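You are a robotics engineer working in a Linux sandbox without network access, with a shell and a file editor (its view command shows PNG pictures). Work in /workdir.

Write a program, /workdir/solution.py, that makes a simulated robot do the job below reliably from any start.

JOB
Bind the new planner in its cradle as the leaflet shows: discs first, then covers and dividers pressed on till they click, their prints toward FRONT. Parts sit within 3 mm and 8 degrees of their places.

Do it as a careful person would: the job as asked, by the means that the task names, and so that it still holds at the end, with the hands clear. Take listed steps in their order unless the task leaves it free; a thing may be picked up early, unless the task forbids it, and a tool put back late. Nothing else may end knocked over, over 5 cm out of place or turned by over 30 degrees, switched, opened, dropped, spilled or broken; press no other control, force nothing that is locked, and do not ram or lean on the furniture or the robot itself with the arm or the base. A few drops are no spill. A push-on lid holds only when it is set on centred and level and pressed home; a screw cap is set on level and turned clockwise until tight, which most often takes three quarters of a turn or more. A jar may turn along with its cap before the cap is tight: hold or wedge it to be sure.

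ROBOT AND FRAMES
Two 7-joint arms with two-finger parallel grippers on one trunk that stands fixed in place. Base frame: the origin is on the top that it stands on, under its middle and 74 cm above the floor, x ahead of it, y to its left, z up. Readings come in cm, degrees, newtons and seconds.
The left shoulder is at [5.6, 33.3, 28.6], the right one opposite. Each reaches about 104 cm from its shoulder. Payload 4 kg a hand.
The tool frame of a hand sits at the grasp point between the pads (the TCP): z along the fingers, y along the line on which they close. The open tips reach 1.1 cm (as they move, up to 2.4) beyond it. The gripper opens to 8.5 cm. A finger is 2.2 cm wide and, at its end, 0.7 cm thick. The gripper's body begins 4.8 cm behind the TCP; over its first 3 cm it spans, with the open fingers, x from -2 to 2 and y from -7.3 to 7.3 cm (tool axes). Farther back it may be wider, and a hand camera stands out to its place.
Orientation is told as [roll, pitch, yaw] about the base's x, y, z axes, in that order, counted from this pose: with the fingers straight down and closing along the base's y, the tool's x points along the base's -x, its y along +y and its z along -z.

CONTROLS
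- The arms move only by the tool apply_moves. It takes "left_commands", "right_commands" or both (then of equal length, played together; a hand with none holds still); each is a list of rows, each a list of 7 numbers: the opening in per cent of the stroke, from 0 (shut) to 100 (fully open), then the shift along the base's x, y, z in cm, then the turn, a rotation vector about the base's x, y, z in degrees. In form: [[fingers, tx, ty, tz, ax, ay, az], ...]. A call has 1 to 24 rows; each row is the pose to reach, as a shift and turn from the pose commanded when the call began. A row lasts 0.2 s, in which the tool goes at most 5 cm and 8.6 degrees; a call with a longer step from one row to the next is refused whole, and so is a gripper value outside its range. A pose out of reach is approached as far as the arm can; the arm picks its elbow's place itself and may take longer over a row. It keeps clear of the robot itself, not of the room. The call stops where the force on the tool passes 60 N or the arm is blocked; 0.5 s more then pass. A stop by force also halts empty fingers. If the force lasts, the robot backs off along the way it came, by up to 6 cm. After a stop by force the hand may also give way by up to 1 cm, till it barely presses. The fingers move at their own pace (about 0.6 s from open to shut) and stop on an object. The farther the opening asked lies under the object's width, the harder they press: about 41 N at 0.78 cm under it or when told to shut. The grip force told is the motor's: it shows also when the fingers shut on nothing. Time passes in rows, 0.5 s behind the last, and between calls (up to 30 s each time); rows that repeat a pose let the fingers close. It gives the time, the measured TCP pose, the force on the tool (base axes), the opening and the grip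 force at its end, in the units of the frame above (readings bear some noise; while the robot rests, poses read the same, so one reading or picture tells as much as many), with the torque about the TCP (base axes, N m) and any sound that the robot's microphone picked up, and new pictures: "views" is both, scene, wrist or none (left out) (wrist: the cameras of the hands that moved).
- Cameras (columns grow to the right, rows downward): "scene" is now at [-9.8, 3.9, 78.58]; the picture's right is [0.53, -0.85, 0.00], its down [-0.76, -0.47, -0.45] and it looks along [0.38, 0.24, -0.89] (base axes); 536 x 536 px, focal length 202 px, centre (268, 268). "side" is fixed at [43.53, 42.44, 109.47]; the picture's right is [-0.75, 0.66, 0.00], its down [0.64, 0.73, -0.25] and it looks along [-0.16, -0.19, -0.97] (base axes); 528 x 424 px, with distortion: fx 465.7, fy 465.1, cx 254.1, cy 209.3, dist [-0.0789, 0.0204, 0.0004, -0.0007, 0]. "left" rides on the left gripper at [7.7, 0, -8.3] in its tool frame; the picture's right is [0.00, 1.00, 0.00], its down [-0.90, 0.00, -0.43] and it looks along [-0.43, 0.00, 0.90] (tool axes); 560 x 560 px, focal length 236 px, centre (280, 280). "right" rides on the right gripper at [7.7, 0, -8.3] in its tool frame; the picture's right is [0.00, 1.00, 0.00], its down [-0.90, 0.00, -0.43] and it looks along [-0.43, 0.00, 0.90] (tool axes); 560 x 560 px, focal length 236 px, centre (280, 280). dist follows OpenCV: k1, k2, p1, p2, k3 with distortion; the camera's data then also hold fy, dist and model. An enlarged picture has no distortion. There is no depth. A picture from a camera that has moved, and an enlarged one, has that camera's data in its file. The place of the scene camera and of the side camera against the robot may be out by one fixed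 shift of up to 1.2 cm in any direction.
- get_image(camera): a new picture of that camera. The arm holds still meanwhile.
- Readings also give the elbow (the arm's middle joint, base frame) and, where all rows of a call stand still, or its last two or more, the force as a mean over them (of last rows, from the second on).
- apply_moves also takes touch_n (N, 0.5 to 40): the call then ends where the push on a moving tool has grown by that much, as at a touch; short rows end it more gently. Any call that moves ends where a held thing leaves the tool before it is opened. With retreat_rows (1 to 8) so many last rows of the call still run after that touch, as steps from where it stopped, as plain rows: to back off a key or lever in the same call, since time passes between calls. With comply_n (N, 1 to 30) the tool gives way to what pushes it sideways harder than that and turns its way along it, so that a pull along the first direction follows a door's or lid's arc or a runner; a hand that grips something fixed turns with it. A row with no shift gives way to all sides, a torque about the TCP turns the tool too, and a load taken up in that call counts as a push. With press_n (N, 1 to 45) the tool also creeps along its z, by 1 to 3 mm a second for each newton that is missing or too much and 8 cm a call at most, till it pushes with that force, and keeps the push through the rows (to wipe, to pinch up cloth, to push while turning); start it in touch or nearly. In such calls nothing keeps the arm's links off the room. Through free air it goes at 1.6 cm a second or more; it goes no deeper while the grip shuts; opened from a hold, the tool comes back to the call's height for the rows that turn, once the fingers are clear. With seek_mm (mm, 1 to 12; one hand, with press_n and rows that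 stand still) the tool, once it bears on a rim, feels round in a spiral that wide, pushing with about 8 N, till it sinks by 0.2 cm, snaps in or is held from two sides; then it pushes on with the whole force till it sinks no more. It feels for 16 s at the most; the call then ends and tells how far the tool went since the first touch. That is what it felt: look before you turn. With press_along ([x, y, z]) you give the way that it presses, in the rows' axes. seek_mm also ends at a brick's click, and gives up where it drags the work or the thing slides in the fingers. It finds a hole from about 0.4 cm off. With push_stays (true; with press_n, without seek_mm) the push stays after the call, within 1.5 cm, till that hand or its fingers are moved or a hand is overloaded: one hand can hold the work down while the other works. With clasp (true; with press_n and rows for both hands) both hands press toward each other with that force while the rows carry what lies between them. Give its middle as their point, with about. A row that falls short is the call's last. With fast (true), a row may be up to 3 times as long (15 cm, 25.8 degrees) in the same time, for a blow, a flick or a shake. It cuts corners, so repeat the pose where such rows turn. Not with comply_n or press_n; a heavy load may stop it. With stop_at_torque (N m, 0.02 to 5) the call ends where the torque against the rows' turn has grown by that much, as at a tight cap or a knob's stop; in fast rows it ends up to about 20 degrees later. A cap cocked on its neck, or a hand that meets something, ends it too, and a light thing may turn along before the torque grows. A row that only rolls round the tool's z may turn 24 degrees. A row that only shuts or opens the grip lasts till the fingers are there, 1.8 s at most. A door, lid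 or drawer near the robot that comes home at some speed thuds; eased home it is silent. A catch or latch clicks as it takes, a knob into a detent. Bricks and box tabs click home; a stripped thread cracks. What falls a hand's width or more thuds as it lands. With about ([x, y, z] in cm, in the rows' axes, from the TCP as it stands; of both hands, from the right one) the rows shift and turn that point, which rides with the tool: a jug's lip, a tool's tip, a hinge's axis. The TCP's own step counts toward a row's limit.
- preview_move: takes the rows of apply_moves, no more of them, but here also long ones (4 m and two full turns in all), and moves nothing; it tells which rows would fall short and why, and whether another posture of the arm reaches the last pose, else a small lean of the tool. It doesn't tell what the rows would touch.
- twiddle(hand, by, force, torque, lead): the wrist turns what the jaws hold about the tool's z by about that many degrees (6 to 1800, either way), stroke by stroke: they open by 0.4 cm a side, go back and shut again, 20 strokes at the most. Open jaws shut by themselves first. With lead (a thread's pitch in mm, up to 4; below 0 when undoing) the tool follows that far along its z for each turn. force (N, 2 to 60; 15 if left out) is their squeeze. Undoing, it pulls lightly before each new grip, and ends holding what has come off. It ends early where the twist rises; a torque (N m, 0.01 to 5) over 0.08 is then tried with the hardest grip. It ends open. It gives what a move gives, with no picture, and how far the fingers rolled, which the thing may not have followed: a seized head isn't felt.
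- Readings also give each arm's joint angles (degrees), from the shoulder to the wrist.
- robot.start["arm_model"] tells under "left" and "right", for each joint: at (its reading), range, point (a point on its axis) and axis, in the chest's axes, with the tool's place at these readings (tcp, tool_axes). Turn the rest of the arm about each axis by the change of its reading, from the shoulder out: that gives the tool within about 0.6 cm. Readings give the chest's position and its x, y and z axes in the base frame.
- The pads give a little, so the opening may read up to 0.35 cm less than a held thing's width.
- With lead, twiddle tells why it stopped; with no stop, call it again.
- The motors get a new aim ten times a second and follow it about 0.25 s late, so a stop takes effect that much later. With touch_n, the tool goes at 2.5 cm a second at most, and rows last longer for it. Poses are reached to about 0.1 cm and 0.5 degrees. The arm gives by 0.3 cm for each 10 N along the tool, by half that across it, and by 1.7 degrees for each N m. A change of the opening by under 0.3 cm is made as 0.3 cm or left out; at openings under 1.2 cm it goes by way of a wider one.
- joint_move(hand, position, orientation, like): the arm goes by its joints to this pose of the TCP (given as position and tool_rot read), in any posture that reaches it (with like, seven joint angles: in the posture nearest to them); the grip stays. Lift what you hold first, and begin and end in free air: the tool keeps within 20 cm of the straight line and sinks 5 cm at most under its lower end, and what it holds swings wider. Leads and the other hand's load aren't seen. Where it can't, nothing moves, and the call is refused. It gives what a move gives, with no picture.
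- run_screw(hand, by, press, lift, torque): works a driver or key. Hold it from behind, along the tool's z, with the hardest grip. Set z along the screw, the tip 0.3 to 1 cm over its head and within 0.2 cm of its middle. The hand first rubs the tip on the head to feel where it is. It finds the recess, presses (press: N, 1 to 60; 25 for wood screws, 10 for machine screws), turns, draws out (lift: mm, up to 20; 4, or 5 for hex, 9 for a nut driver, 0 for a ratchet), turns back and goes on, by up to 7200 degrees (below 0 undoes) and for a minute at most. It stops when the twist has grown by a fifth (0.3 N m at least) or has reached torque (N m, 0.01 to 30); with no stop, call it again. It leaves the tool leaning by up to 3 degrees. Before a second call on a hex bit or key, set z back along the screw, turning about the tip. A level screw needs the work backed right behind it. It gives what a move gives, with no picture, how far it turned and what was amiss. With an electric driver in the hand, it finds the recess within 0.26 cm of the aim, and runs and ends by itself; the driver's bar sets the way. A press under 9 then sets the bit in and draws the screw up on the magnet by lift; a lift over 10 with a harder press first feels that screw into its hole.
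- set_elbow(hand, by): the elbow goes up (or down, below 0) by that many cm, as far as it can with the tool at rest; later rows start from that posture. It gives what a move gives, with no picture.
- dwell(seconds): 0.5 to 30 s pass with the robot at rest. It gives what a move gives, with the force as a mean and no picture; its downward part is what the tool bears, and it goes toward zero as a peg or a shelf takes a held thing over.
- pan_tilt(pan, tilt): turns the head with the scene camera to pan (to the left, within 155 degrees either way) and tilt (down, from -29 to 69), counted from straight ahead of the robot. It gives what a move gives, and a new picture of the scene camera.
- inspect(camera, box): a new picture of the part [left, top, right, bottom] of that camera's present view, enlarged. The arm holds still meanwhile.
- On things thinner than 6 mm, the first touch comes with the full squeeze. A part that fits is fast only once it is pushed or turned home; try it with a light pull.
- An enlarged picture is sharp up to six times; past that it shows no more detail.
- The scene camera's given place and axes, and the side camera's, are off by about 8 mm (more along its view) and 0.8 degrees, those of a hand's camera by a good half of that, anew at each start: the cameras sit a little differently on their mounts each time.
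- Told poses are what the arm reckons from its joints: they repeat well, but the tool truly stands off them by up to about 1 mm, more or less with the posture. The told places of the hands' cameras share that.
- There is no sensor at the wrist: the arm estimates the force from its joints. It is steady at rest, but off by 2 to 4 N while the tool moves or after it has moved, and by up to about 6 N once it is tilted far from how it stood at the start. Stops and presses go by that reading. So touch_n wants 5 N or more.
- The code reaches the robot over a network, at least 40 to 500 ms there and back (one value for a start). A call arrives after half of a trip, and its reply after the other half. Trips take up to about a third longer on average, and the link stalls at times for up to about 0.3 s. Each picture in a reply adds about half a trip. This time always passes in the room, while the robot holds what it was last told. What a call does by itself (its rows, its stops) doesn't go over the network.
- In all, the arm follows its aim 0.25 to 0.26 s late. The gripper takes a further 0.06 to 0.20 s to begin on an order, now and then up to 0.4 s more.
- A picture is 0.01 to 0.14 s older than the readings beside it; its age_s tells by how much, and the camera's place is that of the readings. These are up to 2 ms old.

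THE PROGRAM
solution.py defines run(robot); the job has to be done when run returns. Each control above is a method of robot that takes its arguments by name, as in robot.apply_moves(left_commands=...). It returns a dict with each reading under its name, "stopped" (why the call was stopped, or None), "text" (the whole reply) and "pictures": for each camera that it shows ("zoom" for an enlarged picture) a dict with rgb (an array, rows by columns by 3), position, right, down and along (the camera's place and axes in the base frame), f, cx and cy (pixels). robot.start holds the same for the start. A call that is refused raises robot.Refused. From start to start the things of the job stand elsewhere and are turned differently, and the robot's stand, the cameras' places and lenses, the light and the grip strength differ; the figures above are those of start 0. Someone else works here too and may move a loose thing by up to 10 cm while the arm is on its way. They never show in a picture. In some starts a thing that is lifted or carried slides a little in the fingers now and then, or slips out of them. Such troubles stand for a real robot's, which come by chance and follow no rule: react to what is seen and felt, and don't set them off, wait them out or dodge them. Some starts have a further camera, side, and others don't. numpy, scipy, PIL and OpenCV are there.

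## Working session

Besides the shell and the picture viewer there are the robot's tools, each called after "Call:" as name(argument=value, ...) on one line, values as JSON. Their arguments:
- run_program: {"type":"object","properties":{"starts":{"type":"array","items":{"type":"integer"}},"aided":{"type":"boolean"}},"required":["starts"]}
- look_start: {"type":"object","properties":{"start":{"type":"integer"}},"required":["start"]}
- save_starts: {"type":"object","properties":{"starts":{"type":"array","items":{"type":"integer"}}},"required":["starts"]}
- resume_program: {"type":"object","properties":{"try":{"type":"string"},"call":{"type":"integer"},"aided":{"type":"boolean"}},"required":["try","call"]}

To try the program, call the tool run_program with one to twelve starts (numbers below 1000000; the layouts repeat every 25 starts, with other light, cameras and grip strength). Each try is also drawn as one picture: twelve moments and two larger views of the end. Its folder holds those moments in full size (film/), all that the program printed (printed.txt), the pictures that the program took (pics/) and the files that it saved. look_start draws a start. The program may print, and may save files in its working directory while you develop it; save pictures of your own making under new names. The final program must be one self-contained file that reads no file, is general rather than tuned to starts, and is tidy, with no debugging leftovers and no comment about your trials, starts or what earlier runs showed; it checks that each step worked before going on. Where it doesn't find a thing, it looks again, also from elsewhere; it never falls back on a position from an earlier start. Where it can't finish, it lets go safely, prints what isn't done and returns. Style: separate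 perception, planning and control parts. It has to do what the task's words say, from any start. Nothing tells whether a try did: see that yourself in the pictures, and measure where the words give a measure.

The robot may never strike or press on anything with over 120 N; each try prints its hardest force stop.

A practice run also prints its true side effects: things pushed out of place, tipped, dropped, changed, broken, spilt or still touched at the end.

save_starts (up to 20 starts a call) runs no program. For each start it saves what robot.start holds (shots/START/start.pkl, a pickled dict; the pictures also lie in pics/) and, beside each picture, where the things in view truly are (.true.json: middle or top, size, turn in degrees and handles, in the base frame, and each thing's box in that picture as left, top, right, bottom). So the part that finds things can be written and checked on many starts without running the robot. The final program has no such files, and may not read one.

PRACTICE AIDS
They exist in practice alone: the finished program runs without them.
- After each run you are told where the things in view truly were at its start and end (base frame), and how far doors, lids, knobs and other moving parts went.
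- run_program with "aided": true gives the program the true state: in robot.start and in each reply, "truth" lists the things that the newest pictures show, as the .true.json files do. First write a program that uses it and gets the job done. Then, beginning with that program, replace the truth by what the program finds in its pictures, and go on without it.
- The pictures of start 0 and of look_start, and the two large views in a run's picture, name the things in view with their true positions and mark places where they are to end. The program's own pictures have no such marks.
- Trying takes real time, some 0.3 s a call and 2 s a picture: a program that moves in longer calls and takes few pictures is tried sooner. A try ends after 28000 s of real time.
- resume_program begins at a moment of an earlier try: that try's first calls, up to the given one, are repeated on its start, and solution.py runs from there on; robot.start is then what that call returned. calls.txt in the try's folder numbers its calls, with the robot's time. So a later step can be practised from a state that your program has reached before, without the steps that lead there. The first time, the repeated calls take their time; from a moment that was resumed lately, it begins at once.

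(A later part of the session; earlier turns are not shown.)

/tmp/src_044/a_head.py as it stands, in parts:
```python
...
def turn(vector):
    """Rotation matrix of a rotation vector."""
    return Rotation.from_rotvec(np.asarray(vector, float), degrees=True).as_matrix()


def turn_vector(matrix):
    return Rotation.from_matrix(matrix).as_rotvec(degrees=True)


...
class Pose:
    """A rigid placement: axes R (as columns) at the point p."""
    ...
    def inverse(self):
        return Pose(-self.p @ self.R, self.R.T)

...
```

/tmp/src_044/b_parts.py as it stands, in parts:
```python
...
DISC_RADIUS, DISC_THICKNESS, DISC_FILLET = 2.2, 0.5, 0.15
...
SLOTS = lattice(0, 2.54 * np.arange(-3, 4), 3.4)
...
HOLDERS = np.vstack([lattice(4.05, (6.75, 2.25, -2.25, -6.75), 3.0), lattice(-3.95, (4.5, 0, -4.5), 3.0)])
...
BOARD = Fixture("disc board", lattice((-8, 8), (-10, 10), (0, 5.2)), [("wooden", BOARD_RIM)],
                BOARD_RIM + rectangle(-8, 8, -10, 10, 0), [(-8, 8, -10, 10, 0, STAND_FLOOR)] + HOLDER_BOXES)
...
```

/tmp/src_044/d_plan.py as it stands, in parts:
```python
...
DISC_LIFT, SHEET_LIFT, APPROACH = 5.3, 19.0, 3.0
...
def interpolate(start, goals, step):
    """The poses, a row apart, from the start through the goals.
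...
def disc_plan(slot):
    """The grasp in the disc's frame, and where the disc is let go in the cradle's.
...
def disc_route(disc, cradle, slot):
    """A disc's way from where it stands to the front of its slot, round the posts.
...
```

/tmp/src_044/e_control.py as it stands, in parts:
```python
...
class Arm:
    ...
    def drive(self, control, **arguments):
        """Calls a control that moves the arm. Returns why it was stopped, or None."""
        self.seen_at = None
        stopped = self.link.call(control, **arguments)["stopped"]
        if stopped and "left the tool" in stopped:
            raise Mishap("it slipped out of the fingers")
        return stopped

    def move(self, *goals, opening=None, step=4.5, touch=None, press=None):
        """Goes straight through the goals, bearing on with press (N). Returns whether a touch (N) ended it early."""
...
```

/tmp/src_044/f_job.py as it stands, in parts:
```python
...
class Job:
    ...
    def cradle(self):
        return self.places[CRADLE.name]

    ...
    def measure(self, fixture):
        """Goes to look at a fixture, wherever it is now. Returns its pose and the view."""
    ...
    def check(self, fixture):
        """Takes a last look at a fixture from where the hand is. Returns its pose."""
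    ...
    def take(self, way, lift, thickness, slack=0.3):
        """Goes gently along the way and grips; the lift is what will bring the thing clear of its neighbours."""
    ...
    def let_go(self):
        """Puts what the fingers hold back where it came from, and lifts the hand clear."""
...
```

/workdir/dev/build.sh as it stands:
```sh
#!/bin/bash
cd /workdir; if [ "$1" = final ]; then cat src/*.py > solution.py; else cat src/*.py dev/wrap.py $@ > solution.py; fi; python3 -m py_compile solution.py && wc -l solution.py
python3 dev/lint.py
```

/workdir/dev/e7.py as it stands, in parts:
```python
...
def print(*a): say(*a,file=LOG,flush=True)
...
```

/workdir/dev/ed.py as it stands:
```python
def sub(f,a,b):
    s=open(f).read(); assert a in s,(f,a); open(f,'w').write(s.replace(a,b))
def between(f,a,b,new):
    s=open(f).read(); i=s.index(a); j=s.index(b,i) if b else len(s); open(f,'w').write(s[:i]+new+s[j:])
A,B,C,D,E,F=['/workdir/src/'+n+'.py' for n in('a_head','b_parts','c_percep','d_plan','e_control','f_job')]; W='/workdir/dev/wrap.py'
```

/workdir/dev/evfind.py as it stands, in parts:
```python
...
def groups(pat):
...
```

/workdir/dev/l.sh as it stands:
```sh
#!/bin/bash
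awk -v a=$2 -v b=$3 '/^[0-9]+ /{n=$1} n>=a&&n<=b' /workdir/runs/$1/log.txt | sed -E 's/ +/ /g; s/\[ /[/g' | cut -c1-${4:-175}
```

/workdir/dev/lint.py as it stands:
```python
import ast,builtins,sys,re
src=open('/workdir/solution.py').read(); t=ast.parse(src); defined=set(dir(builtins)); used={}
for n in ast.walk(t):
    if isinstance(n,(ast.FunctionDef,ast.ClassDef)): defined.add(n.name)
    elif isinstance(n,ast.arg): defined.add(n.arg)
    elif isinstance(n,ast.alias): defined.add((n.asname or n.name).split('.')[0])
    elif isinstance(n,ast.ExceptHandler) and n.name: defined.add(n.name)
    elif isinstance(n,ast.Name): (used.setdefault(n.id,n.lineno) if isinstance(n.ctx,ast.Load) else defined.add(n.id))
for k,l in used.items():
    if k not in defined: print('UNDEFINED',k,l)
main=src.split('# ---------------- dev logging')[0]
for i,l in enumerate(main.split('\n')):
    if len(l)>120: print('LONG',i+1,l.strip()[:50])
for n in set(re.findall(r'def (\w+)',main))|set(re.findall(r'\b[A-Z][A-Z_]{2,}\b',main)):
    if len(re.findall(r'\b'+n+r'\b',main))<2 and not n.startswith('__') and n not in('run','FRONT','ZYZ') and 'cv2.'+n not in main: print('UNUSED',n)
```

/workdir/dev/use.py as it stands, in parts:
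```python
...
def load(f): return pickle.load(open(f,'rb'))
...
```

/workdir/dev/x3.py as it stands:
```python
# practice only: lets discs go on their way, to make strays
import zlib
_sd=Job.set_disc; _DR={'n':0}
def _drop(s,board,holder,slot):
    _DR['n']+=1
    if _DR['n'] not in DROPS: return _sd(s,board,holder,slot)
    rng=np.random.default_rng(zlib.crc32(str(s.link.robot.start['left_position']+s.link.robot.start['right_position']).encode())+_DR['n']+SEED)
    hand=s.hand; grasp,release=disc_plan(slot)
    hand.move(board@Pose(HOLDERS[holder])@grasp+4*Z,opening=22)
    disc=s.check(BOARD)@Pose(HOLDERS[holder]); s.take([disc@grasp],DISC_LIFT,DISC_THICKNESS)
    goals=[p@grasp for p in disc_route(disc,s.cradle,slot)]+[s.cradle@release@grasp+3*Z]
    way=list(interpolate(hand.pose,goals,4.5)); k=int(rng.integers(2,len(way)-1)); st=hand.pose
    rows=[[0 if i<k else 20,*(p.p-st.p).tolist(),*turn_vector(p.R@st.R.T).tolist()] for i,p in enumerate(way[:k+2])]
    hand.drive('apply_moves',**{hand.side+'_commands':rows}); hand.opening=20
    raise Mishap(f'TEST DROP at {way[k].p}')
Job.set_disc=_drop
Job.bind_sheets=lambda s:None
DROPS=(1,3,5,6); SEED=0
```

Call:
run_program(starts=[133,134,135,136,137,138,139,140,141,142], aided=true)

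```text
start 133: the program ran to its end; ended at 485 s after 292 calls; force stops 0; side effects: none; picture: runs/046_start133/film.png
truly, at the start (base frame, cm): binding cradle middle [18.0, 33.0, 3.6], turned 90.0 degrees; gold binding disc middle [24.9, 9.5, 3.0], turned -168.0 degrees; red binding disc middle [27.8, -3.7, 3.0], turned -168.0 degrees; gold binding disc middle [17.5, 5.6, 3.0], turned -168.0 degrees; red binding disc middle [18.5, 1.2, 3.0], turned -168.0 degrees; gold binding disc middle [26.8, 0.7, 3.0], turned -168.0 degrees; red binding disc middle [25.8, 5.1, 3.0], turned -168.0 degrees; gold binding disc middle [19.5, -3.2, 3.0], turned -168.0 degrees; plain cover middle [25.9, 58.6, 7.2], turned 70.0 degrees; december divider middle [18.1, 61.6, 7.4], turned 70.0 degrees; november divider middle [29.5, 57.3, 7.3], turned 70.0 degrees; october divider middle [13.8, 63.2, 7.4], turned 70.0 degrees; floral cover middle [22.0, 60.1, 7.2], turned 70.0 degrees; cover rack middle [21.8, 60.2, 1.7], turned 70.0 degrees; disc board middle [22.3, 2.0, 1.0], turned 102.0 degrees
truly, at the end (base frame, cm): binding cradle middle [18.0, 33.1, 3.6], turned 90.0 degrees; gold binding disc middle [18.1, 25.5, 3.4], turned 0.0 degrees; red binding disc middle [18.0, 38.1, 3.4], turned -180.0 degrees; gold binding disc middle [17.9, 30.5, 3.4], turned 180.0 degrees; red binding disc middle [18.0, 33.1, 3.4], turned -180.0 degrees; gold binding disc middle [18.1, 40.7, 3.4], turned 0.0 degrees; red binding disc middle [18.1, 28.0, 3.4], turned -180.0 degrees; gold binding disc middle [18.0, 35.6, 3.4], turned -180.0 degrees; plain cover middle [16.8, 33.0, 10.7], turned 90.0 degrees; december divider middle [17.4, 33.0, 11.1], turned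 90.0 degrees; november divider middle [18.0, 33.1, 11.1], turned 90.0 degrees; october divider middle [18.6, 33.1, 11.1], turned 90.0 degrees; floral cover middle [19.2, 33.1, 10.7], turned 90.0 degrees

start 134: the program ran to its end; ended at 570 s after 287 calls; force stops 0; side effects: none; picture: runs/046_start134/film.png
truly, at the start (base frame, cm): binding cradle middle [18.0, 33.0, 3.6], turned 90.0 degrees; gold binding disc middle [25.5, 9.7, 3.0], turned -172.0 degrees; red binding disc middle [27.4, -3.7, 3.0], turned -172.0 degrees; gold binding disc middle [17.9, 6.4, 3.0], turned -172.0 degrees; red binding disc middle [18.5, 1.9, 3.0], turned -172.0 degrees; gold binding disc middle [26.7, 0.8, 3.0], turned -172.0 degrees; red binding disc middle [26.1, 5.2, 3.0], turned -172.0 degrees; gold binding disc middle [19.1, -2.5, 3.0], turned -172.0 degrees; plain cover middle [25.9, 63.5, 7.2], turned 81.0 degrees; december divider middle [17.6, 64.9, 7.4], turned 81.0 degrees; november divider middle [29.7, 62.9, 7.3], turned 81.0 degrees; october divider middle [13.1, 65.6, 7.4], turned 81.0 degrees; floral cover middle [21.7, 64.2, 7.2], turned 81.0 degrees; disc board middle [22.4, 2.5, 1.0], turned 98.0 degrees; cover rack middle [21.6, 64.2, 1.7], turned 81.0 degrees
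truly, at the end (base frame, cm): binding cradle middle [18.0, 33.0, 3.6], turned 90.0 degrees; gold binding disc middle [17.9, 25.4, 3.4], turned 0.0 degrees; red binding disc middle [18.2, 38.1, 3.4], turned -180.0 degrees; gold binding disc middle [17.9, 30.4, 3.4], turned 180.0 degrees; red binding disc middle [18.2, 33.0, 3.4], turned -180.0 degrees; gold binding disc middle [18.2, 40.6, 3.4], turned 0.0 degrees; red binding disc middle [18.2, 27.9, 3.4], turned 180.0 degrees; gold binding disc middle [17.9, 35.5, 3.4], turned 180.0 degrees; plain cover middle [16.8, 33.0, 10.7], turned 90.0 degrees; december divider middle [17.4, 33.0, 11.1], turned 90.0 degrees; november divider middle [18.0, 33.0, 11.1], turned 90.0 degrees; october divider middle [18.6, 33.0, 11.1], turned 90.0 degrees; floral cover middle [19.2, 33.0, 10.7], turned 90.0 degrees

start 135: the program ran to its end; ended at 495 s after 287 calls; force stops 0; side effects: none; picture: runs/046_start135/film.png
truly, at the start (base frame, cm): binding cradle middle [18.0, -32.0, 3.6], turned 90.0 degrees; gold binding disc middle [24.8, -56.1, 3.0], turned -171.0 degrees; red binding disc middle [27.0, -69.5, 3.0], turned -171.0 degrees; gold binding disc middle [17.3, -59.7, 3.0], turned -171.0 degrees; red binding disc middle [18.0, -64.1, 3.0], turned -171.0 degrees; gold binding disc middle [26.3, -65.0, 3.0], turned -171.0 degrees; red binding disc middle [25.6, -60.6, 3.0], turned -171.0 degrees; gold binding disc middle [18.8, -68.5, 3.0], turned -171.0 degrees; plain cover middle [26.0, -2.0, 7.2], turned 94.0 degrees; december divider middle [17.7, -2.5, 7.4], turned 94.0 degrees; november divider middle [29.9, -1.8, 7.3], turned 94.0 degrees; october divider middle [13.1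, -2.8, 7.4], turned 94.0 degrees; floral cover middle [21.8, -2.3, 7.2], turned 94.0 degrees; disc board middle [21.9, -63.5, 1.0], turned 99.0 degrees; cover rack middle [21.7, -2.3, 1.7], turned 94.0 degrees
truly, at the end (base frame, cm): binding cradle middle [18.0, -32.0, 3.6], turned 90.0 degrees; gold binding disc middle [17.9, -39.6, 3.4], turned 0.0 degrees; red binding disc middle [18.1, -26.9, 3.4], turned 180.0 degrees; gold binding disc middle [18.0, -34.6, 3.4], turned 180.0 degrees; red binding disc middle [18.0, -32.0, 3.4], turned -180.0 degrees; gold binding disc middle [17.8, -24.4, 3.4], turned 0.0 degrees; red binding disc middle [18.1, -37.1, 3.4], turned 179.0 degrees; gold binding disc middle [17.9, -29.5, 3.4], turned -180.0 degrees; plain cover middle [16.8, -32.0, 10.7], turned 90.0 degrees; december divider middle [17.4, -32.0, 11.1], turned 90.0 degrees; november divider middle [18.0, -32.0, 11.1], turned 90.0 degrees; october divider middle [18.6, -32.0, 11.1], turned 90.0 degrees; floral cover middle [19.2, -32.0, 10.7], turned 90.0 degrees

start 136: the program ran to its end; ended at 562 s after 287 calls; force stops 0; side effects: none; picture: runs/046_start136/film.png
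truly, at the start (base frame, cm): binding cradle middle [18.0, -27.0, 3.6], turned 90.0 degrees; gold binding disc middle [26.4, -50.0, 3.0], turned -177.0 degrees; red binding disc middle [27.2, -63.5, 3.0], turned -177.0 degrees; gold binding disc middle [18.6, -52.7, 3.0], turned -177.0 degrees; red binding disc middle [18.8, -57.2, 3.0], turned -177.0 degrees; gold binding disc middle [26.9, -59.0, 3.0], turned -177.0 degrees; red binding disc middle [26.7, -54.5, 3.0], turned -177.0 degrees; gold binding disc middle [19.1, -61.7, 3.0], turned -177.0 degrees; plain cover middle [26.9, 3.8, 7.2], turned 101.0 degrees; december divider middle [18.7, 2.2, 7.4], turned 101.0 degrees; november divider middle [30.7, 4.6, 7.3], turned 101.0 degrees; october divider middle [14.2, 1.3, 7.4], turned 101.0 degrees; floral cover middle [22.8, 3.0, 7.2], turned 101.0 degrees; disc board middle [22.7, -56.9, 1.0], turned 93.0 degrees; cover rack middle [22.6, 3.0, 1.7], turned 101.0 degrees
truly, at the end (base frame, cm): binding cradle middle [18.0, -27.0, 3.6], turned 90.0 degrees; gold binding disc middle [18.2, -34.6, 3.4], turned 0.0 degrees; red binding disc middle [18.1, -27.0, 3.4], turned -180.0 degrees; gold binding disc middle [17.9, -29.6, 3.4], turned -180.0 degrees; red binding disc middle [18.0, -22.0, 3.4], turned -180.0 degrees; gold binding disc middle [18.0, -19.4, 3.4], turned 0.0 degrees; red binding disc middle [18.1, -32.1, 3.4], turned -180.0 degrees; gold binding disc middle [18.1, -24.5, 3.4], turned 180.0 degrees; plain cover middle [16.8, -27.0, 10.7], turned 90.0 degrees; december divider middle [17.4, -27.0, 11.1], turned 90.0 degrees; november divider middle [18.0, -27.0, 11.1], turned 90.0 degrees; october divider middle [18.6, -27.0, 11.1],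 turned 90.0 degrees; floral cover middle [19.2, -27.0, 10.7], turned 90.0 degrees

start 137: the program ran to its end; ended at 277 s after 185 calls; force stops 0; side effects: none; picture: runs/046_start137/film.png
truly, at the start (base frame, cm): binding cradle middle [18.0, 33.0, 3.6], turned 90.0 degrees; gold binding disc middle [26.5, 10.6, 3.0], turned -177.0 degrees; red binding disc middle [27.3, -2.9, 3.0], turned -177.0 degrees; gold binding disc middle [18.6, 7.9, 3.0], turned -177.0 degrees; red binding disc middle [18.9, 3.4, 3.0], turned -177.0 degrees; gold binding disc middle [27.0, 1.6, 3.0], turned -177.0 degrees; red binding disc middle [26.7, 6.1, 3.0], turned -177.0 degrees; gold binding disc middle [19.1, -1.1, 3.0], turned -177.0 degrees; plain cover middle [26.1, 63.2, 7.2], turned 103.0 degrees; december divider middle [17.9, 61.3, 7.4], turned 103.0 degrees; november divider middle [29.8, 64.1, 7.3], turned 103.0 degrees; october divider middle [13.5, 60.3, 7.4], turned 103.0 degrees; floral cover middle [22.0, 62.3, 7.2], turned 103.0 degrees; disc board middle [22.8, 3.6, 1.0], turned 93.0 degrees; cover rack middle [21.8, 62.2, 1.7], turned 103.0 degrees; binding leaflet middle [-13.6, 38.1, 13.3], turned 87.0 degrees
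truly, at the end (base frame, cm): binding cradle middle [18.0, 33.0, 3.6], turned 90.0 degrees; gold binding disc middle [-35.8, 8.6, 2.2], turned 135.0 degrees; red binding disc middle [18.2, 38.1, 3.4], turned -180.0 degrees; gold binding disc middle [18.2, 40.6, 3.4], turned 0.0 degrees; red binding disc middle [18.1, 33.0, 3.4], turned -180.0 degrees; gold binding disc middle [17.9, 25.4, 3.4], turned 0.0 degrees; red binding disc middle [18.2, 27.9, 3.4], turned -180.0 degrees; gold binding disc middle [18.1, 30.5, 3.4], turned 180.0 degrees; plain cover middle [26.1, 63.2, 7.2], turned 103.0 degrees; december divider middle [17.9, 61.3, 7.4], turned 103.0 degrees; november divider middle [29.8, 64.1, 7.3], turned 103.0 degrees; october divider middle [13.5, 60.3, 7.4], turned 103.0 degrees; floral cover middle [22.0, 62.3, 7.2], turned 103.0 degrees
Stopped, since a disc is missing. Not done: gold disc 5, plain cover, December divider, November divider, October divider, floral cover.

start 138: the program ran to its end; ended at 523 s after 287 calls; force stops 0; side effects: none; picture: runs/046_start138/film.png
truly, at the start (base frame, cm): binding cradle middle [18.0, -32.0, 3.6], turned 90.0 degrees; gold binding disc middle [26.1, -56.3, 3.0], turned 180.0 degrees; red binding disc middle [26.1, -69.8, 3.0], turned 180.0 degrees; gold binding disc middle [18.1, -58.5, 3.0], turned 180.0 degrees; red binding disc middle [18.1, -63.0, 3.0], turned 180.0 degrees; gold binding disc middle [26.1, -65.3, 3.0], turned 180.0 degrees; red binding disc middle [26.1, -60.8, 3.0], turned 180.0 degrees; gold binding disc middle [18.1, -67.5, 3.0], turned 180.0 degrees; plain cover middle [27.0, -2.4, 7.2], turned 113.0 degrees; december divider middle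 [19.3, -5.7, 7.4], turned 113.0 degrees; november divider middle [30.6, -0.9, 7.3], turned 113.0 degrees; october divider middle [15.1, -7.4, 7.4], turned 113.0 degrees; floral cover middle [23.2, -4.0, 7.2], turned 113.0 degrees; cover rack middle [23.0, -4.1, 1.7], turned 113.0 degrees; disc board middle [22.0, -63.0, 1.0], turned 90.0 degrees
truly, at the end (base frame, cm): binding cradle middle [18.0, -32.0, 3.6], turned 90.0 degrees; gold binding disc middle [18.0, -39.6, 3.4], turned -1.0 degrees; red binding disc middle [18.2, -32.0, 3.4], turned 180.0 degrees; gold binding disc middle [18.0, -34.6, 3.4], turned 180.0 degrees; red binding disc middle [18.1, -26.9, 3.4], turned -180.0 degrees; gold binding disc middle [17.9, -24.3, 3.4], turned 0.0 degrees; red binding disc middle [18.0, -37.1, 3.4], turned -180.0 degrees; gold binding disc middle [18.1, -29.4, 3.4], turned 180.0 degrees; plain cover middle [16.8, -32.0, 10.7], turned 90.0 degrees; december divider middle [17.4, -32.0, 11.1], turned 90.0 degrees; november divider middle [18.0, -32.0, 11.1], turned 90.0 degrees; october divider middle [18.6, -32.0, 11.1], turned 90.0 degrees; floral cover middle [19.2, -32.0, 10.7], turned 90.0 degrees

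start 139: the program ran to its end; ended at 567 s after 287 calls; force stops 0; side effects: none; picture: runs/046_start139/film.png
truly, at the start (base frame, cm): binding cradle middle [18.0, -32.0, 3.6], turned 90.0 degrees; gold binding disc middle [26.0, -56.2, 3.0], turned -175.0 degrees; red binding disc middle [27.1, -69.6, 3.0], turned -175.0 degrees; gold binding disc middle [18.2, -59.1, 3.0], turned -175.0 degrees; red binding disc middle [18.6, -63.6, 3.0], turned -175.0 degrees; gold binding disc middle [26.7, -65.1, 3.0], turned -175.0 degrees; red binding disc middle [26.4, -60.7, 3.0], turned -175.0 degrees; gold binding disc middle [18.9, -68.0, 3.0], turned -175.0 degrees; plain cover middle [26.8, -4.8, 7.2], turned 81.0 degrees; december divider middle [18.5, -3.4, 7.4], turned 81.0 degrees; november divider middle [30.6, -5.4, 7.3], turned 81.0 degrees; october divider middle [14.0, -2.7, 7.4], turned 81.0 degrees; floral cover middle [22.6, -4.1, 7.2], turned 81.0 degrees; disc board middle [22.5, -63.2, 1.0], turned 95.0 degrees; cover rack middle [22.4, -4.1, 1.7], turned 81.0 degrees
truly, at the end (base frame, cm): binding cradle middle [18.0, -32.0, 3.6], turned 90.0 degrees; gold binding disc middle [18.0, -39.6, 3.4], turned 0.0 degrees; red binding disc middle [18.2, -26.9, 3.4], turned 180.0 degrees; gold binding disc middle [18.1, -34.5, 3.4], turned -179.0 degrees; red binding disc middle [18.1, -32.0, 3.4], turned -180.0 degrees; gold binding disc middle [18.1, -24.4, 3.4], turned 0.0 degrees; red binding disc middle [18.1, -37.1, 3.4], turned -180.0 degrees; gold binding disc middle [18.1, -29.5, 3.4], turned 180.0 degrees; plain cover middle [16.8, -32.0, 10.7], turned 90.0 degrees; december divider middle [17.4, -32.0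, 11.1], turned 90.0 degrees; november divider middle [18.0, -32.0, 11.1], turned 90.0 degrees; october divider middle [18.6, -32.0, 11.1], turned 90.0 degrees; floral cover middle [19.2, -32.0, 10.7], turned 90.0 degrees

start 140: the program ran to its end; ended at 575 s after 320 calls; force stops 0; side effects: none; picture: runs/046_start140/film.png
truly, at the start (base frame, cm): binding cradle middle [18.0, -32.0, 3.6], turned 90.0 degrees; gold binding disc middle [26.9, -56.1, 3.0], turned 177.0 degrees; red binding disc middle [26.2, -69.6, 3.0], turned 177.0 degrees; gold binding disc middle [18.8, -57.9, 3.0], turned 177.0 degrees; red binding disc middle [18.5, -62.4, 3.0], turned 177.0 degrees; gold binding disc middle [26.4, -65.1, 3.0], turned 177.0 degrees; red binding disc middle [26.6, -60.6, 3.0], turned 177.0 degrees; gold binding disc middle [18.3, -66.9, 3.0], turned 177.0 degrees; plain cover middle [26.7, -0.2, 7.2], turned 96.0 degrees; december divider middle [18.4, -1.1, 7.4], turned 96.0 degrees; november divider middle [30.5, 0.2, 7.3], turned 96.0 degrees; october divider middle [13.8, -1.6, 7.4], turned 96.0 degrees; floral cover middle [22.5, -0.7, 7.2], turned 96.0 degrees; cover rack middle [22.4, -0.7, 1.7], turned 96.0 degrees; disc board middle [22.4, -62.6, 1.0], turned 87.0 degrees
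truly, at the end (base frame, cm): binding cradle middle [18.0, -32.0, 3.6], turned 90.0 degrees; gold binding disc middle [18.0, -39.6, 3.4], turned 0.0 degrees; red binding disc middle [17.9, -32.0, 3.4], turned 0.0 degrees; gold binding disc middle [18.0, -24.4, 3.4], turned 0.0 degrees; red binding disc middle [18.1, -26.9, 3.4], turned 179.0 degrees; gold binding disc middle [18.2, -34.6, 3.4], turned -180.0 degrees; red binding disc middle [18.2, -37.1, 3.4], turned 180.0 degrees; gold binding disc middle [18.1, -29.5, 3.4], turned 180.0 degrees; plain cover middle [16.8, -32.0, 10.7], turned 90.0 degrees; december divider middle [17.4, -32.0, 11.1], turned 90.0 degrees; november divider middle [18.0, -32.0, 11.1], turned 90.0 degrees; october divider middle [18.6, -32.0, 11.1], turned 90.0 degrees; floral cover middle [19.2, -32.0, 10.7], turned 90.0 degrees

start 141: the program ran to its end; ended at 499 s after 287 calls; force stops 0; side effects: none; picture: runs/046_start141/film.png
truly, at the start (base frame, cm): binding cradle middle [18.0, -27.0, 3.6], turned 90.0 degrees; gold binding disc middle [26.1, -51.3, 3.0], turned 180.0 degrees; red binding disc middle [26.1, -64.8, 3.0], turned 180.0 degrees; gold binding disc middle [18.1, -53.5, 3.0], turned 180.0 degrees; red binding disc middle [18.1, -58.0, 3.0], turned 180.0 degrees; gold binding disc middle [26.1, -60.3, 3.0], turned 180.0 degrees; red binding disc middle [26.1, -55.8, 3.0], turned 180.0 degrees; gold binding disc middle [18.1, -62.5, 3.0], turned 180.0 degrees; plain cover middle [25.5, 4.5, 7.2], turned 116.0 degrees; december divider middle [18.0, 0.8, 7.4], turned 116.0 degrees; november divider middle [29.0, 6.1, 7.3], turned 116.0 degrees; october divider middle [13.8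, -1.1, 7.4], turned 116.0 degrees; floral cover middle [21.7, 2.7, 7.2], turned 116.0 degrees; disc board middle [22.0, -58.0, 1.0], turned 90.0 degrees
truly, at the end (base frame, cm): binding cradle middle [18.0, -27.0, 3.6], turned 90.0 degrees; gold binding disc middle [17.9, -34.7, 3.4], turned 0.0 degrees; red binding disc middle [18.1, -27.0, 3.4], turned -180.0 degrees; gold binding disc middle [18.0, -29.6, 3.4], turned -180.0 degrees; red binding disc middle [18.0, -21.9, 3.4], turned -180.0 degrees; gold binding disc middle [17.9, -19.4, 3.4], turned 0.0 degrees; red binding disc middle [18.2, -32.1, 3.4], turned 179.0 degrees; gold binding disc middle [18.0, -24.5, 3.4], turned -180.0 degrees; plain cover middle [16.8, -27.0, 10.7], turned 90.0 degrees; december divider middle [17.4, -27.0, 11.1], turned 90.0 degrees; november divider middle [18.0, -27.0, 11.1], turned 90.0 degrees; october divider middle [18.6, -27.0, 11.1], turned 90.0 degrees; floral cover middle [19.2, -27.0, 10.7], turned 90.0 degrees

start 142: the program ran to its end; ended at 522 s after 302 calls; force stops 0; side effects: none; picture: runs/046_start142/film.png
truly, at the start (base frame, cm): binding cradle middle [18.0, -32.0, 3.6], turned 90.0 degrees; gold binding disc middle [25.1, -54.2, 3.0], turned -169.0 degrees; red binding disc middle [27.8, -67.5, 3.0], turned -169.0 degrees; gold binding disc middle [17.7, -58.0, 3.0], turned -169.0 degrees; red binding disc middle [18.6, -62.4, 3.0], turned -169.0 degrees; gold binding disc middle [26.9, -63.1, 3.0], turned -169.0 degrees; red binding disc middle [26.0, -58.6, 3.0], turned -169.0 degrees; gold binding disc middle [19.5, -66.9, 3.0], turned -169.0 degrees; plain cover middle [26.8, -3.9, 7.2], turned 109.0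 degrees; december divider middle [18.8, -6.6, 7.4], turned 109.0 degrees; november divider middle [30.4, -2.6, 7.3], turned 109.0 degrees; october divider middle [14.5, -8.1, 7.4], turned 109.0 degrees; floral cover middle [22.8, -5.3, 7.2], turned 109.0 degrees; cover rack middle [22.6, -5.3, 1.7], turned 109.0 degrees; disc board middle [22.5, -61.7, 1.0], turned 101.0 degrees
truly, at the end (base frame, cm): binding cradle middle [18.0, -32.0, 3.6], turned 90.0 degrees; gold binding disc middle [18.2, -39.6, 3.4], turned 0.0 degrees; red binding disc middle [18.1, -27.0, 3.4], turned -180.0 degrees; gold binding disc middle [18.1, -34.6, 3.4], turned -180.0 degrees; red binding disc middle [18.1, -32.0, 3.4], turned -180.0 degrees; gold binding disc middle [17.9, -24.4, 3.4], turned 0.0 degrees; red binding disc middle [18.1, -37.1, 3.4], turned -180.0 degrees; gold binding disc middle [18.0, -29.4, 3.4], turned -180.0 degrees; plain cover middle [16.8, -32.0, 10.7], turned 90.0 degrees; december divider middle [17.4, -32.0, 11.1], turned 90.0 degrees; november divider middle [18.0, -32.0, 11.1], turned 90.0 degrees; october divider middle [18.6, -32.0, 11.1], turned 90.0 degrees; floral cover middle [19.2, -32.0, 10.7], turned 90.0 degrees
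```

```bash
cd /workdir; dev/r.sh 046 | cut -c1-600
```

```text
== 046_start133 SNAP SNAP SNAP SNAP SNAP END 484.9
== 046_start134 SNAP SNAP SNAP SNAP SNAP END 570.1
== 046_start135 SNAP SNAP SNAP SNAP SNAP END 494.9
== 046_start136 SNAP SNAP SNAP SNAP SNAP END 561.9
== 046_start137 [38 !!Mishap it slipped out of the fingers] [181 !!Trouble a disc is missing] END 276.7
== 046_start138 SNAP SNAP SNAP SNAP SNAP END 522.9
== 046_start139 SNAP SNAP SNAP SNAP SNAP END 566.7
== 046_start140 SNAP SNAP [210 !!Mishap it slipped out of the fingers] 234:(31,0,7.4 nz0.0) pinch0 SNAP SNAP SNAP END 575.2
== 046_start141 SNAP SNAP SNAP SNAP SNAP END 498.5
== 046_start142 SNAP SNAP SNAP SNAP SNAP END 521.5
```

```bash
cd /workdir; dev/l.sh 046_start137 34 40 200; ls runs/046_start137/film; grep -h "disc" runs/0{18,20,22,25,32,38}*/printed.txt | head -3
```

```text
34 set_disc l 69.5 [29.43, 10.66, 8.51] [0.4, -30.1, -176.6] F [0.4, 2.2, -1.0] gap 1.92 q [15 41 -20 106 -5 59 -33]
35 inspect left check 
 * refit <[22.72 3.64 0. ] [0. 0. 3.49]> 0.91 ('disc board', 45, array([-0.04, 0.03, -0.03, 0. , 0. , 0.03]))
36 take l 72.3 [29.28, 10.73, 4.5] [-0.2, -30.1, -176.3] F [0.0, 1.3, -0.6] gap 1.92 q [16 46 -19 107 -4 54 -33]
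37 take l 73.6 [29.28, 10.73, 4.48] [-0.1, -30.1, -176.3] F [-0.3, 1.5, -0.5] gap 0.52 q [16 46 -19 107 -4 54 -33]
38 set_disc l 75.3 [28.81, 14.67, 9.7] [17.4, -29.1, 173.3] F [0.9, 1.1, -2.6] gap 0.0 q [-3 39 -26 115 -10 53 -12] STOP row 5 (left hand): the held thing left the tool; 
 !! Mishap it slipped out of the fingers ['set_disc', 'move', 'drive']
39 release l 76.6 [28.81, 14.69, 9.72] [17.4, -29.0, 173.2] F [0.5, 1.2, -2.4] gap 1.2 q [-3 39 -26 115 -10 53 -12]
40 let_go l 78.1 [30.29, 15.44, 12.18] [17.3, -28.9, 173.3] F [0.7, 1.9, -2.4] gap 1.2 q [-4 36 -26 112 -10 59 -12]
00_0s.png
01_23s.png
02_44s.png
03_60s.png
04_78s.png
05_96s.png
06_122s.png
07_146s.png
08_173s.png
09_204s.png
10_240s.png
11_277s.png
Stopped, since a disc is missing. Not done: red disc 4, plain cover, December divider, November divider, October divider, floral cover.
Stopped, since a disc is missing. Not done: red disc 4, gold disc 5, plain cover, December divider, November divider, October divider, floral cover.
Stopped, since a disc is missing. Not done: red disc 4, plain cover, December divider, November divider, October divider, floral cover.
```

View /workdir/runs/046_start137/film.png

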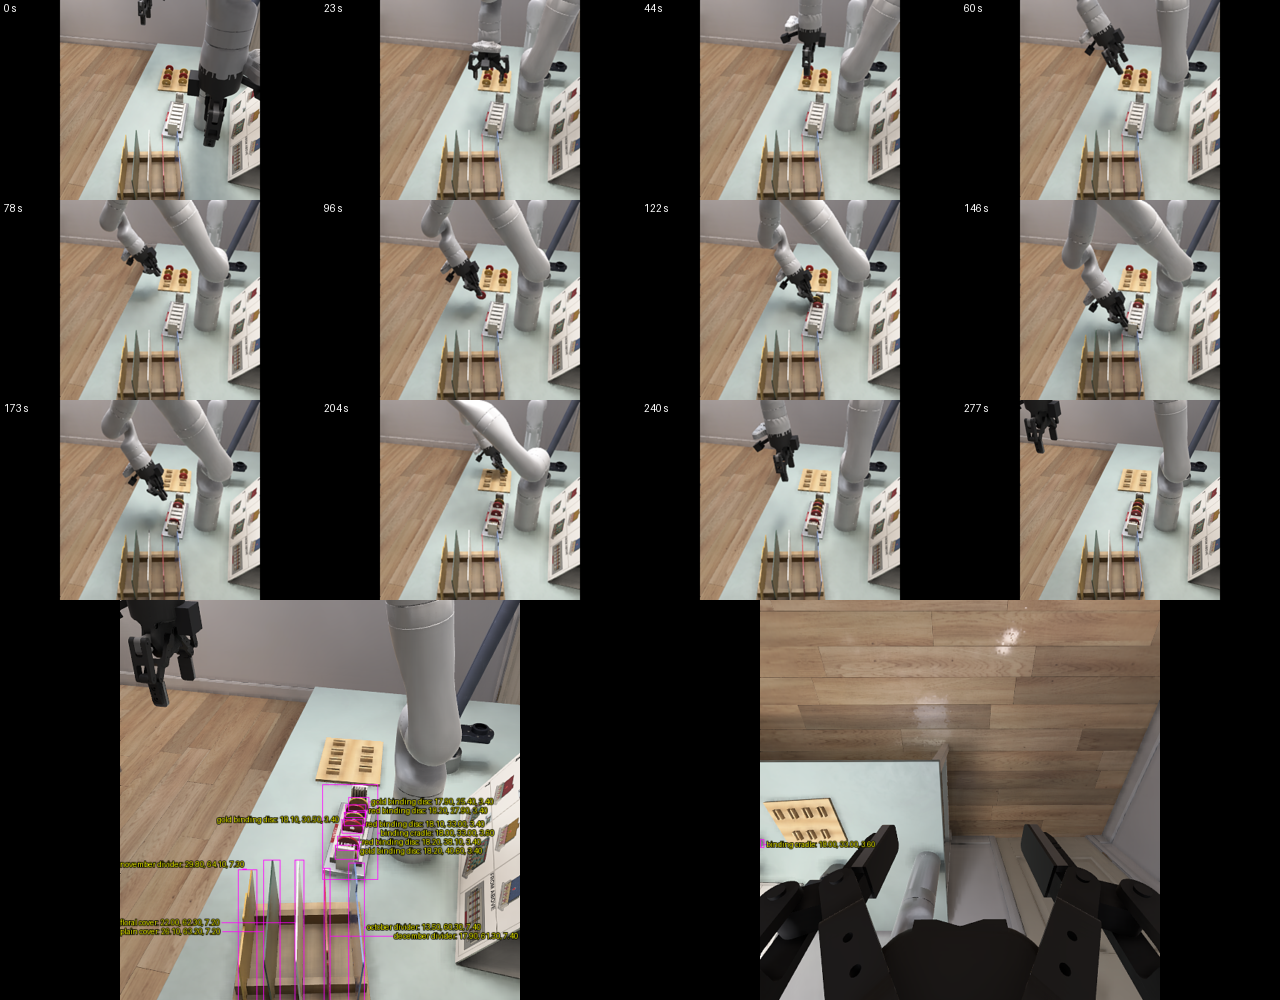

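```bash
cd /workdir; python3 - <<'E'
import glob,re,pickle,os
import numpy as np
for d in sorted(glob.glob('/workdir/runs/0*')):
    if d.split('/')[-1]<'018': continue
    try: L=open(d+'/log.txt').read().split('\n')
    except: continue
    for i,l in enumerate(L):
        if 'STOP' in l and 'left the' in l and (' set_disc' in l or ' _drop' in l):
            f=lambda l:re.match(r'(\d+) (\w+) J? [lr] ([\d.]+) (\[.*?\]) (\[.*?\])',l).groups()
            prev=[x for x in L[:i] if re.match(r'\d+ \w+ J? [lr] ',x)][-1]
            a,b=f(prev),f(l); n=int(b[0]); 
            def loose(rng):
                out={}
                for k in rng:
                    p=f'{d}/v{k:03d}.pkl'
                    if os.path.exists(p):
                        for t in pickle.load(open(p,'rb'))['truth'] or []:
                            if 'binding disc' in t['name'] and t['centre'][2] not in (3.0,3.4) and t['centre'][2]<5: out.setdefault(tuple(round(x) for x in t['centre']),(k,t['centre']))
                return out
            old=loose(range(n)); new=[v for k,v in loose(range(n,n+130)).items() if k not in old]
            print(d[14:],n,'END' if eval(a[3])[2]<5 else 'mid','dy',round(eval(b[3])[1]-eval(a[3])[1],1),b[3],'tilt',eval(b[4])[0],re.search(r'row (\d+)',l)[1],new[:2])
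E
```

```text
018_start0 45 mid dy 20.8 [25.88, 15.36, 10.72] tilt 0.6 8 [(50, [25.7, 12.2, 0.3])]
018_start7 31 mid dy -0.0 [26.76, -34.6, 9.74] tilt -0.3 1 [(36, [241.0, -34.9, -73.7])]
018_start7 92 mid dy 23.5 [26.77, -38.72, 10.75] tilt 0.5 8 []
018_start8 125 mid dy 9.6 [23.61, 6.75, 10.74] tilt 0.3 5 []
020_start0 99 END dy 4.5 [23.38, 0.79, 9.78] tilt 0.1 4 [(211, [25.5, 4.5, 0.3])]
021_start13 42 mid dy 5.1 [27.13, -55.64, 10.82] tilt 0.2 4 [(60, [229.8, -19.0, -71.8]), (162, [25.7, -41.6, 0.3])]
022_start103 93 mid dy 10.9 [24.37, -47.55, 10.76] tilt 0.5 6 [(98, [20.2, -51.4, 1.6])]
022_start104 61 END dy 19.7 [28.43, -40.06, 9.76] tilt 0.1 7 [(66, [25.0, -43.9, 0.3])]
022_start107 61 END dy 20.5 [28.4, -37.13, 9.76] tilt 0.5 8 [(95, [26.2, -43.6, 1.2])]
022_start107 90 mid dy 24.3 [26.94, -37.97, 10.75] tilt 0.1 9 [(95, [26.2, -43.6, 1.2])]
022_start114 61 END dy 28.4 [28.45, -36.62, 9.82] tilt 0.0 10 []
022_start114 90 mid dy 17.8 [27.26, -51.73, 10.76] tilt 0.2 7 []
025_start104 93 mid dy 6.7 [27.43, -57.61, 10.88] tilt 0.2 4 []
025_start116 109 mid dy 30.2 [26.81, -34.48, 10.77] tilt 0.2 11 [(159, [33.4, -41.8, 0.3])]
025_start122 29 END dy 8.3 [28.9, -44.59, 9.8] tilt 0.4 5 []
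032_start13 102 mid dy 12.2 [25.17, -50.69, 10.74] tilt -0.1 6 [(108, [21.2, -57.4, 1.7]), (122, [-34.6, -66.2, 2.2])]
032_start13 116 mid dy 8.7 [27.18, -60.97, 10.83] tilt 0.4 5 [(122, [-34.6, -66.2, 2.2])]
038_start0 143 mid dy 13.3 [29.07, 5.46, 10.56] tilt 24.1 7 [(149, [33.9, 1.1, 0.3])]
043_start10 98 mid dy 6.0 [28.0, -63.25, 10.8] tilt 9.6 4 [(104, [-36.5, -82.1, 2.2]), (165, [25.3, -66.6, 1.9])]
046_start137 38 END dy 3.9 [28.81, 14.67, 9.7] tilt 17.4 5 [(44, [-35.8, 8.6, 2.2])]
```

```bash
cd /workdir; cat > /tmp/e.py <<'E'
exec(open('/workdir/dev/ed.py').read())
between(D,"def disc_route","def holder_seats",'''def disc_route(disc, cradle, slot):
    """A disc's way from where it stands to the front of its slot, round the posts.

    It is tilted as soon as it is out of its holder, so that it topples and doesn't roll away if it falls.
    """
    height, tilt = HOLDERS[0, 2] + DISC_LIFT, turn(-39 * X)
    corner = Pose((7.5, np.clip(cradle.inverse(disc.p)[1], -15, 15), height), tilt)
    return [disc + 1.4 * Z, disc @ Pose(DISC_LIFT * Z, tilt), cradle @ corner,
            cradle @ Pose((7.5, SLOTS[slot, 1], height))]


''')
E
python3 /tmp/e.py; cat > dev/x10.py <<'E'

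# practice only: lets every disc go early on its way, to see how it lands
import zlib
def _all(s):
    hand=s.hand; rng=np.random.default_rng(zlib.crc32(str(s.link.robot.start['left_position']+s.link.robot.start['right_position']).encode()))
    for holder,slot,k in zip((0,1,2,3,4,5,6),(0,1,6,5,2,3,4),rng.permutation(7)):
        board,_=s.measure(BOARD); grasp,release=disc_plan(slot)
        try:
            hand.move(board@Pose(HOLDERS[holder])@grasp+4*Z,opening=22)
            disc=s.check(BOARD)@Pose(HOLDERS[holder]); s.take([disc@grasp],DISC_LIFT,DISC_THICKNESS)
            way=list(interpolate(hand.pose,[p@grasp for p in disc_route(disc,s.cradle,slot)],4.5)); st=hand.pose; k+=1
            rows=[[0 if i<k else 20,*(p.p-st.p).tolist(),*turn_vector(p.R@st.R.T).tolist()] for i,p in enumerate(way[:k+2])]
            hand.drive('apply_moves',**{hand.side+'_commands':rows}); hand.opening=20
            print('drop',holder,k,end='; ')
        except Mishap as e: print(holder,e,end='; ')
        s.way_back=[]; s.let_go()
Job.set_discs=_all
Job.bind_sheets=lambda s:None
E
dev/build.sh dev/x10.py
```

```text
1703 solution.py
```

Call:
run_program(starts=[12,10,4,0], aided=true)

```text
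start 12: the program ran to its end; ended at 172 s after 107 calls; force stops 0; side effects: pl disc3 on the floor; picture: runs/047_start12/film.png
truly, at the start (base frame, cm): binding cradle middle [18.0, 33.0, 3.6], turned 90.0 degrees; gold binding disc middle [26.5, 10.6, 3.0], turned -177.0 degrees; red binding disc middle [27.3, -2.9, 3.0], turned -177.0 degrees; gold binding disc middle [18.6, 7.9, 3.0], turned -177.0 degrees; red binding disc middle [18.9, 3.4, 3.0], turned -177.0 degrees; gold binding disc middle [27.0, 1.6, 3.0], turned -177.0 degrees; red binding disc middle [26.7, 6.1, 3.0], turned -177.0 degrees; gold binding disc middle [19.1, -1.1, 3.0], turned -177.0 degrees; plain cover middle [26.1, 63.2, 7.2], turned 103.0 degrees; december divider middle [17.9, 61.3, 7.4], turned 103.0 degrees; november divider middle [29.8, 64.1, 7.3], turned 103.0 degrees; october divider middle [13.5, 60.3, 7.4], turned 103.0 degrees; floral cover middle [22.0, 62.3, 7.2], turned 103.0 degrees; disc board middle [22.8, 3.6, 1.0], turned 93.0 degrees; cover rack middle [21.8, 62.2, 1.7], turned 103.0 degrees
truly, at the end (base frame, cm): binding cradle middle [18.0, 33.0, 3.6], turned 90.0 degrees; gold binding disc middle [26.8, 15.9, 0.7], turned -87.0 degrees; red binding disc middle [27.2, 0.2, 2.4], turned -85.0 degrees; gold binding disc middle [18.8, 11.3, 1.1], turned -79.0 degrees; red binding disc middle [163.2, 15.9, -71.8], turned -173.0 degrees; gold binding disc middle [27.4, 0.2, 1.9], turned -87.0 degrees; red binding disc middle [33.4, 9.6, 0.3], turned -31.0 degrees; gold binding disc middle [19.0, -1.1, 3.0], turned -176.0 degrees; plain cover middle [26.1, 63.2, 7.2], turned 103.0 degrees; december divider middle [17.9, 61.3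, 7.4], turned 103.0 degrees; november divider middle [29.8, 64.1, 7.3], turned 103.0 degrees; october divider middle [13.5, 60.3, 7.4], turned 103.0 degrees; floral cover middle [22.0, 62.3, 7.2], turned 103.0 degrees
drop 0 2; drop 1 6; drop 2 3; drop 3 4; drop 4 5; drop 5 7; drop 6 1;

start 10: the program ran to its end; ended at 197 s after 107 calls; force stops 0; side effects: pl disc3 on the floor; picture: runs/047_start10/film.png
truly, at the start (base frame, cm): binding cradle middle [18.0, -32.0, 3.6], turned 90.0 degrees; gold binding disc middle [24.8, -56.2, 3.0], turned -171.0 degrees; red binding disc middle [27.0, -69.5, 3.0], turned -171.0 degrees; gold binding disc middle [17.3, -59.7, 3.0], turned -171.0 degrees; red binding disc middle [18.0, -64.1, 3.0], turned -171.0 degrees; gold binding disc middle [26.3, -65.0, 3.0], turned -171.0 degrees; red binding disc middle [25.6, -60.6, 3.0], turned -171.0 degrees; gold binding disc middle [18.7, -68.5, 3.0], turned -171.0 degrees; plain cover middle [26.0, -2.0, 7.2], turned 94.0 degrees; december divider middle [17.7, -2.5, 7.4], turned 94.0 degrees; november divider middle [29.9, -1.8, 7.3], turned 94.0 degrees; october divider middle [13.1, -2.8, 7.4], turned 94.0 degrees; floral cover middle [21.8, -2.3, 7.2], turned 94.0 degrees; cover rack middle [21.7, -2.3, 1.7], turned 94.0 degrees; disc board middle [21.9, -63.5, 1.0], turned 99.0 degrees
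truly, at the end (base frame, cm): binding cradle middle [18.0, -32.0, 3.6], turned 90.0 degrees; gold binding disc middle [26.1, -47.1, 0.3], turned -113.0 degrees; red binding disc middle [26.4, -67.7, 2.2], turned -84.0 degrees; gold binding disc middle [14.2, -56.0, 1.1], turned -100.0 degrees; red binding disc middle [205.9, -18.7, -71.8], turned 14.0 degrees; gold binding disc middle [26.3, -65.0, 3.0], turned 9.0 degrees; red binding disc middle [25.4, -60.6, 3.0], turned 9.0 degrees; gold binding disc middle [18.7, -68.6, 3.0], turned -171.0 degrees; plain cover middle [26.0, -2.0, 7.2], turned 94.0 degrees; december divider middle [17.7, -2.5, 7.4], turned 94.0 degrees; november divider middle [29.9, -1.8, 7.3], turned 94.0 degrees; october divider middle [13.1, -2.8, 7.4], turned 94.0 degrees; floral cover middle [21.8, -2.3, 7.2], turned 94.0 degrees
drop 0 6; 1 it slipped out of the fingers; drop 2 1; drop 3 4; drop 4 3; drop 5 7; drop 6 2;

start 4: the program ran to its end; ended at 189 s after 107 calls; force stops 0; side effects: none; picture: runs/047_start4/film.png
truly, at the start (base frame, cm): binding cradle middle [18.0, -27.0, 3.6], turned 90.0 degrees; gold binding disc middle [25.4, -51.0, 3.0], turned -176.0 degrees; red binding disc middle [26.4, -64.5, 3.0], turned -176.0 degrees; gold binding disc middle [17.6, -53.9, 3.0], turned -176.0 degrees; red binding disc middle [17.9, -58.4, 3.0], turned -176.0 degrees; gold binding disc middle [26.1, -60.0, 3.0], turned -176.0 degrees; red binding disc middle [25.7, -55.5, 3.0], turned -176.0 degrees; gold binding disc middle [18.2, -62.8, 3.0], turned -176.0 degrees; plain cover middle [26.5, 3.8, 7.2], turned 96.0 degrees; december divider middle [18.2, 2.9, 7.4], turned 96.0 degrees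; november divider middle [30.4, 4.3, 7.3], turned 96.0 degrees; october divider middle [13.7, 2.4, 7.4], turned 96.0 degrees; floral cover middle [22.4, 3.4, 7.2], turned 96.0 degrees; disc board middle [21.8, -58.1, 1.0], turned 94.0 degrees; cover rack middle [22.2, 3.4, 1.7], turned 96.0 degrees
truly, at the end (base frame, cm): binding cradle middle [18.0, -27.0, 3.6], turned 90.0 degrees; gold binding disc middle [31.4, -50.2, 0.7], turned -59.0 degrees; red binding disc middle [31.0, -56.8, 0.8], turned 93.0 degrees; gold binding disc middle [17.6, -53.9, 3.0], turned -176.0 degrees; red binding disc middle [17.8, -58.4, 3.0], turned 4.0 degrees; gold binding disc middle [26.0, -47.0, 0.8], turned -75.0 degrees; red binding disc middle [25.8, -52.8, 2.2], turned -89.0 degrees; gold binding disc middle [18.1, -64.6, 1.8], turned 74.0 degrees; plain cover middle [26.5, 3.8, 7.2], turned 96.0 degrees; december divider middle [18.2, 2.9, 7.4], turned 96.0 degrees; november divider middle [30.4, 4.3, 7.3], turned 96.0 degrees; october divider middle [13.7, 2.4, 7.4], turned 96.0 degrees; floral cover middle [22.4, 3.4, 7.2], turned 96.0 degrees
drop 0 5; drop 1 4; drop 2 7; drop 3 6; drop 4 2; drop 5 1; drop 6 3;

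start 0: the program ran to its end; ended at 189 s after 107 calls; force stops 0; side effects: none; picture: runs/047_start0/film.png
truly, at the start (base frame, cm): binding cradle middle [18.0, 23.0, 3.6], turned 90.0 degrees; gold binding disc middle [25.3, -1.1, 3.0], turned -178.0 degrees; red binding disc middle [25.8, -14.6, 3.0], turned -178.0 degrees; gold binding disc middle [17.4, -3.6, 3.0], turned -178.0 degrees; red binding disc middle [17.5, -8.1, 3.0], turned -178.0 degrees; gold binding disc middle [25.6, -10.1, 3.0], turned -178.0 degrees; red binding disc middle [25.4, -5.6, 3.0], turned -178.0 degrees; gold binding disc middle [17.7, -12.6, 3.0], turned -178.0 degrees; plain cover middle [25.3, 52.7, 7.2], turned 73.0 degrees; december divider middle [17.3, 55.1, 7.4], turned 73.0 degrees; november divider middle [29.0, 51.6, 7.3], turned 73.0 degrees; october divider middle [12.9, 56.4, 7.4], turned 73.0 degrees; floral cover middle [21.3, 53.9, 7.2], turned 73.0 degrees; disc board middle [21.4, -8.0, 1.0], turned 92.0 degrees; cover rack middle [21.1, 54.0, 1.7], turned 73.0 degrees
truly, at the end (base frame, cm): 
drop 0 5; drop 1 1; drop 2 4; drop 3 3; drop 4 7; drop 5 6; drop 6 2;
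```

```bash
cd /workdir; sed -i 's/k=int(rng.integers(2,len(way)-1))/k=int(rng.integers(*KS))/; s/^DROPS=.*/DROPS=(2,4,6); SEED=0; KS=(2,7)/' dev/x3.py; dev/build.sh dev/x3.py
```

```text
1703 solution.py
```

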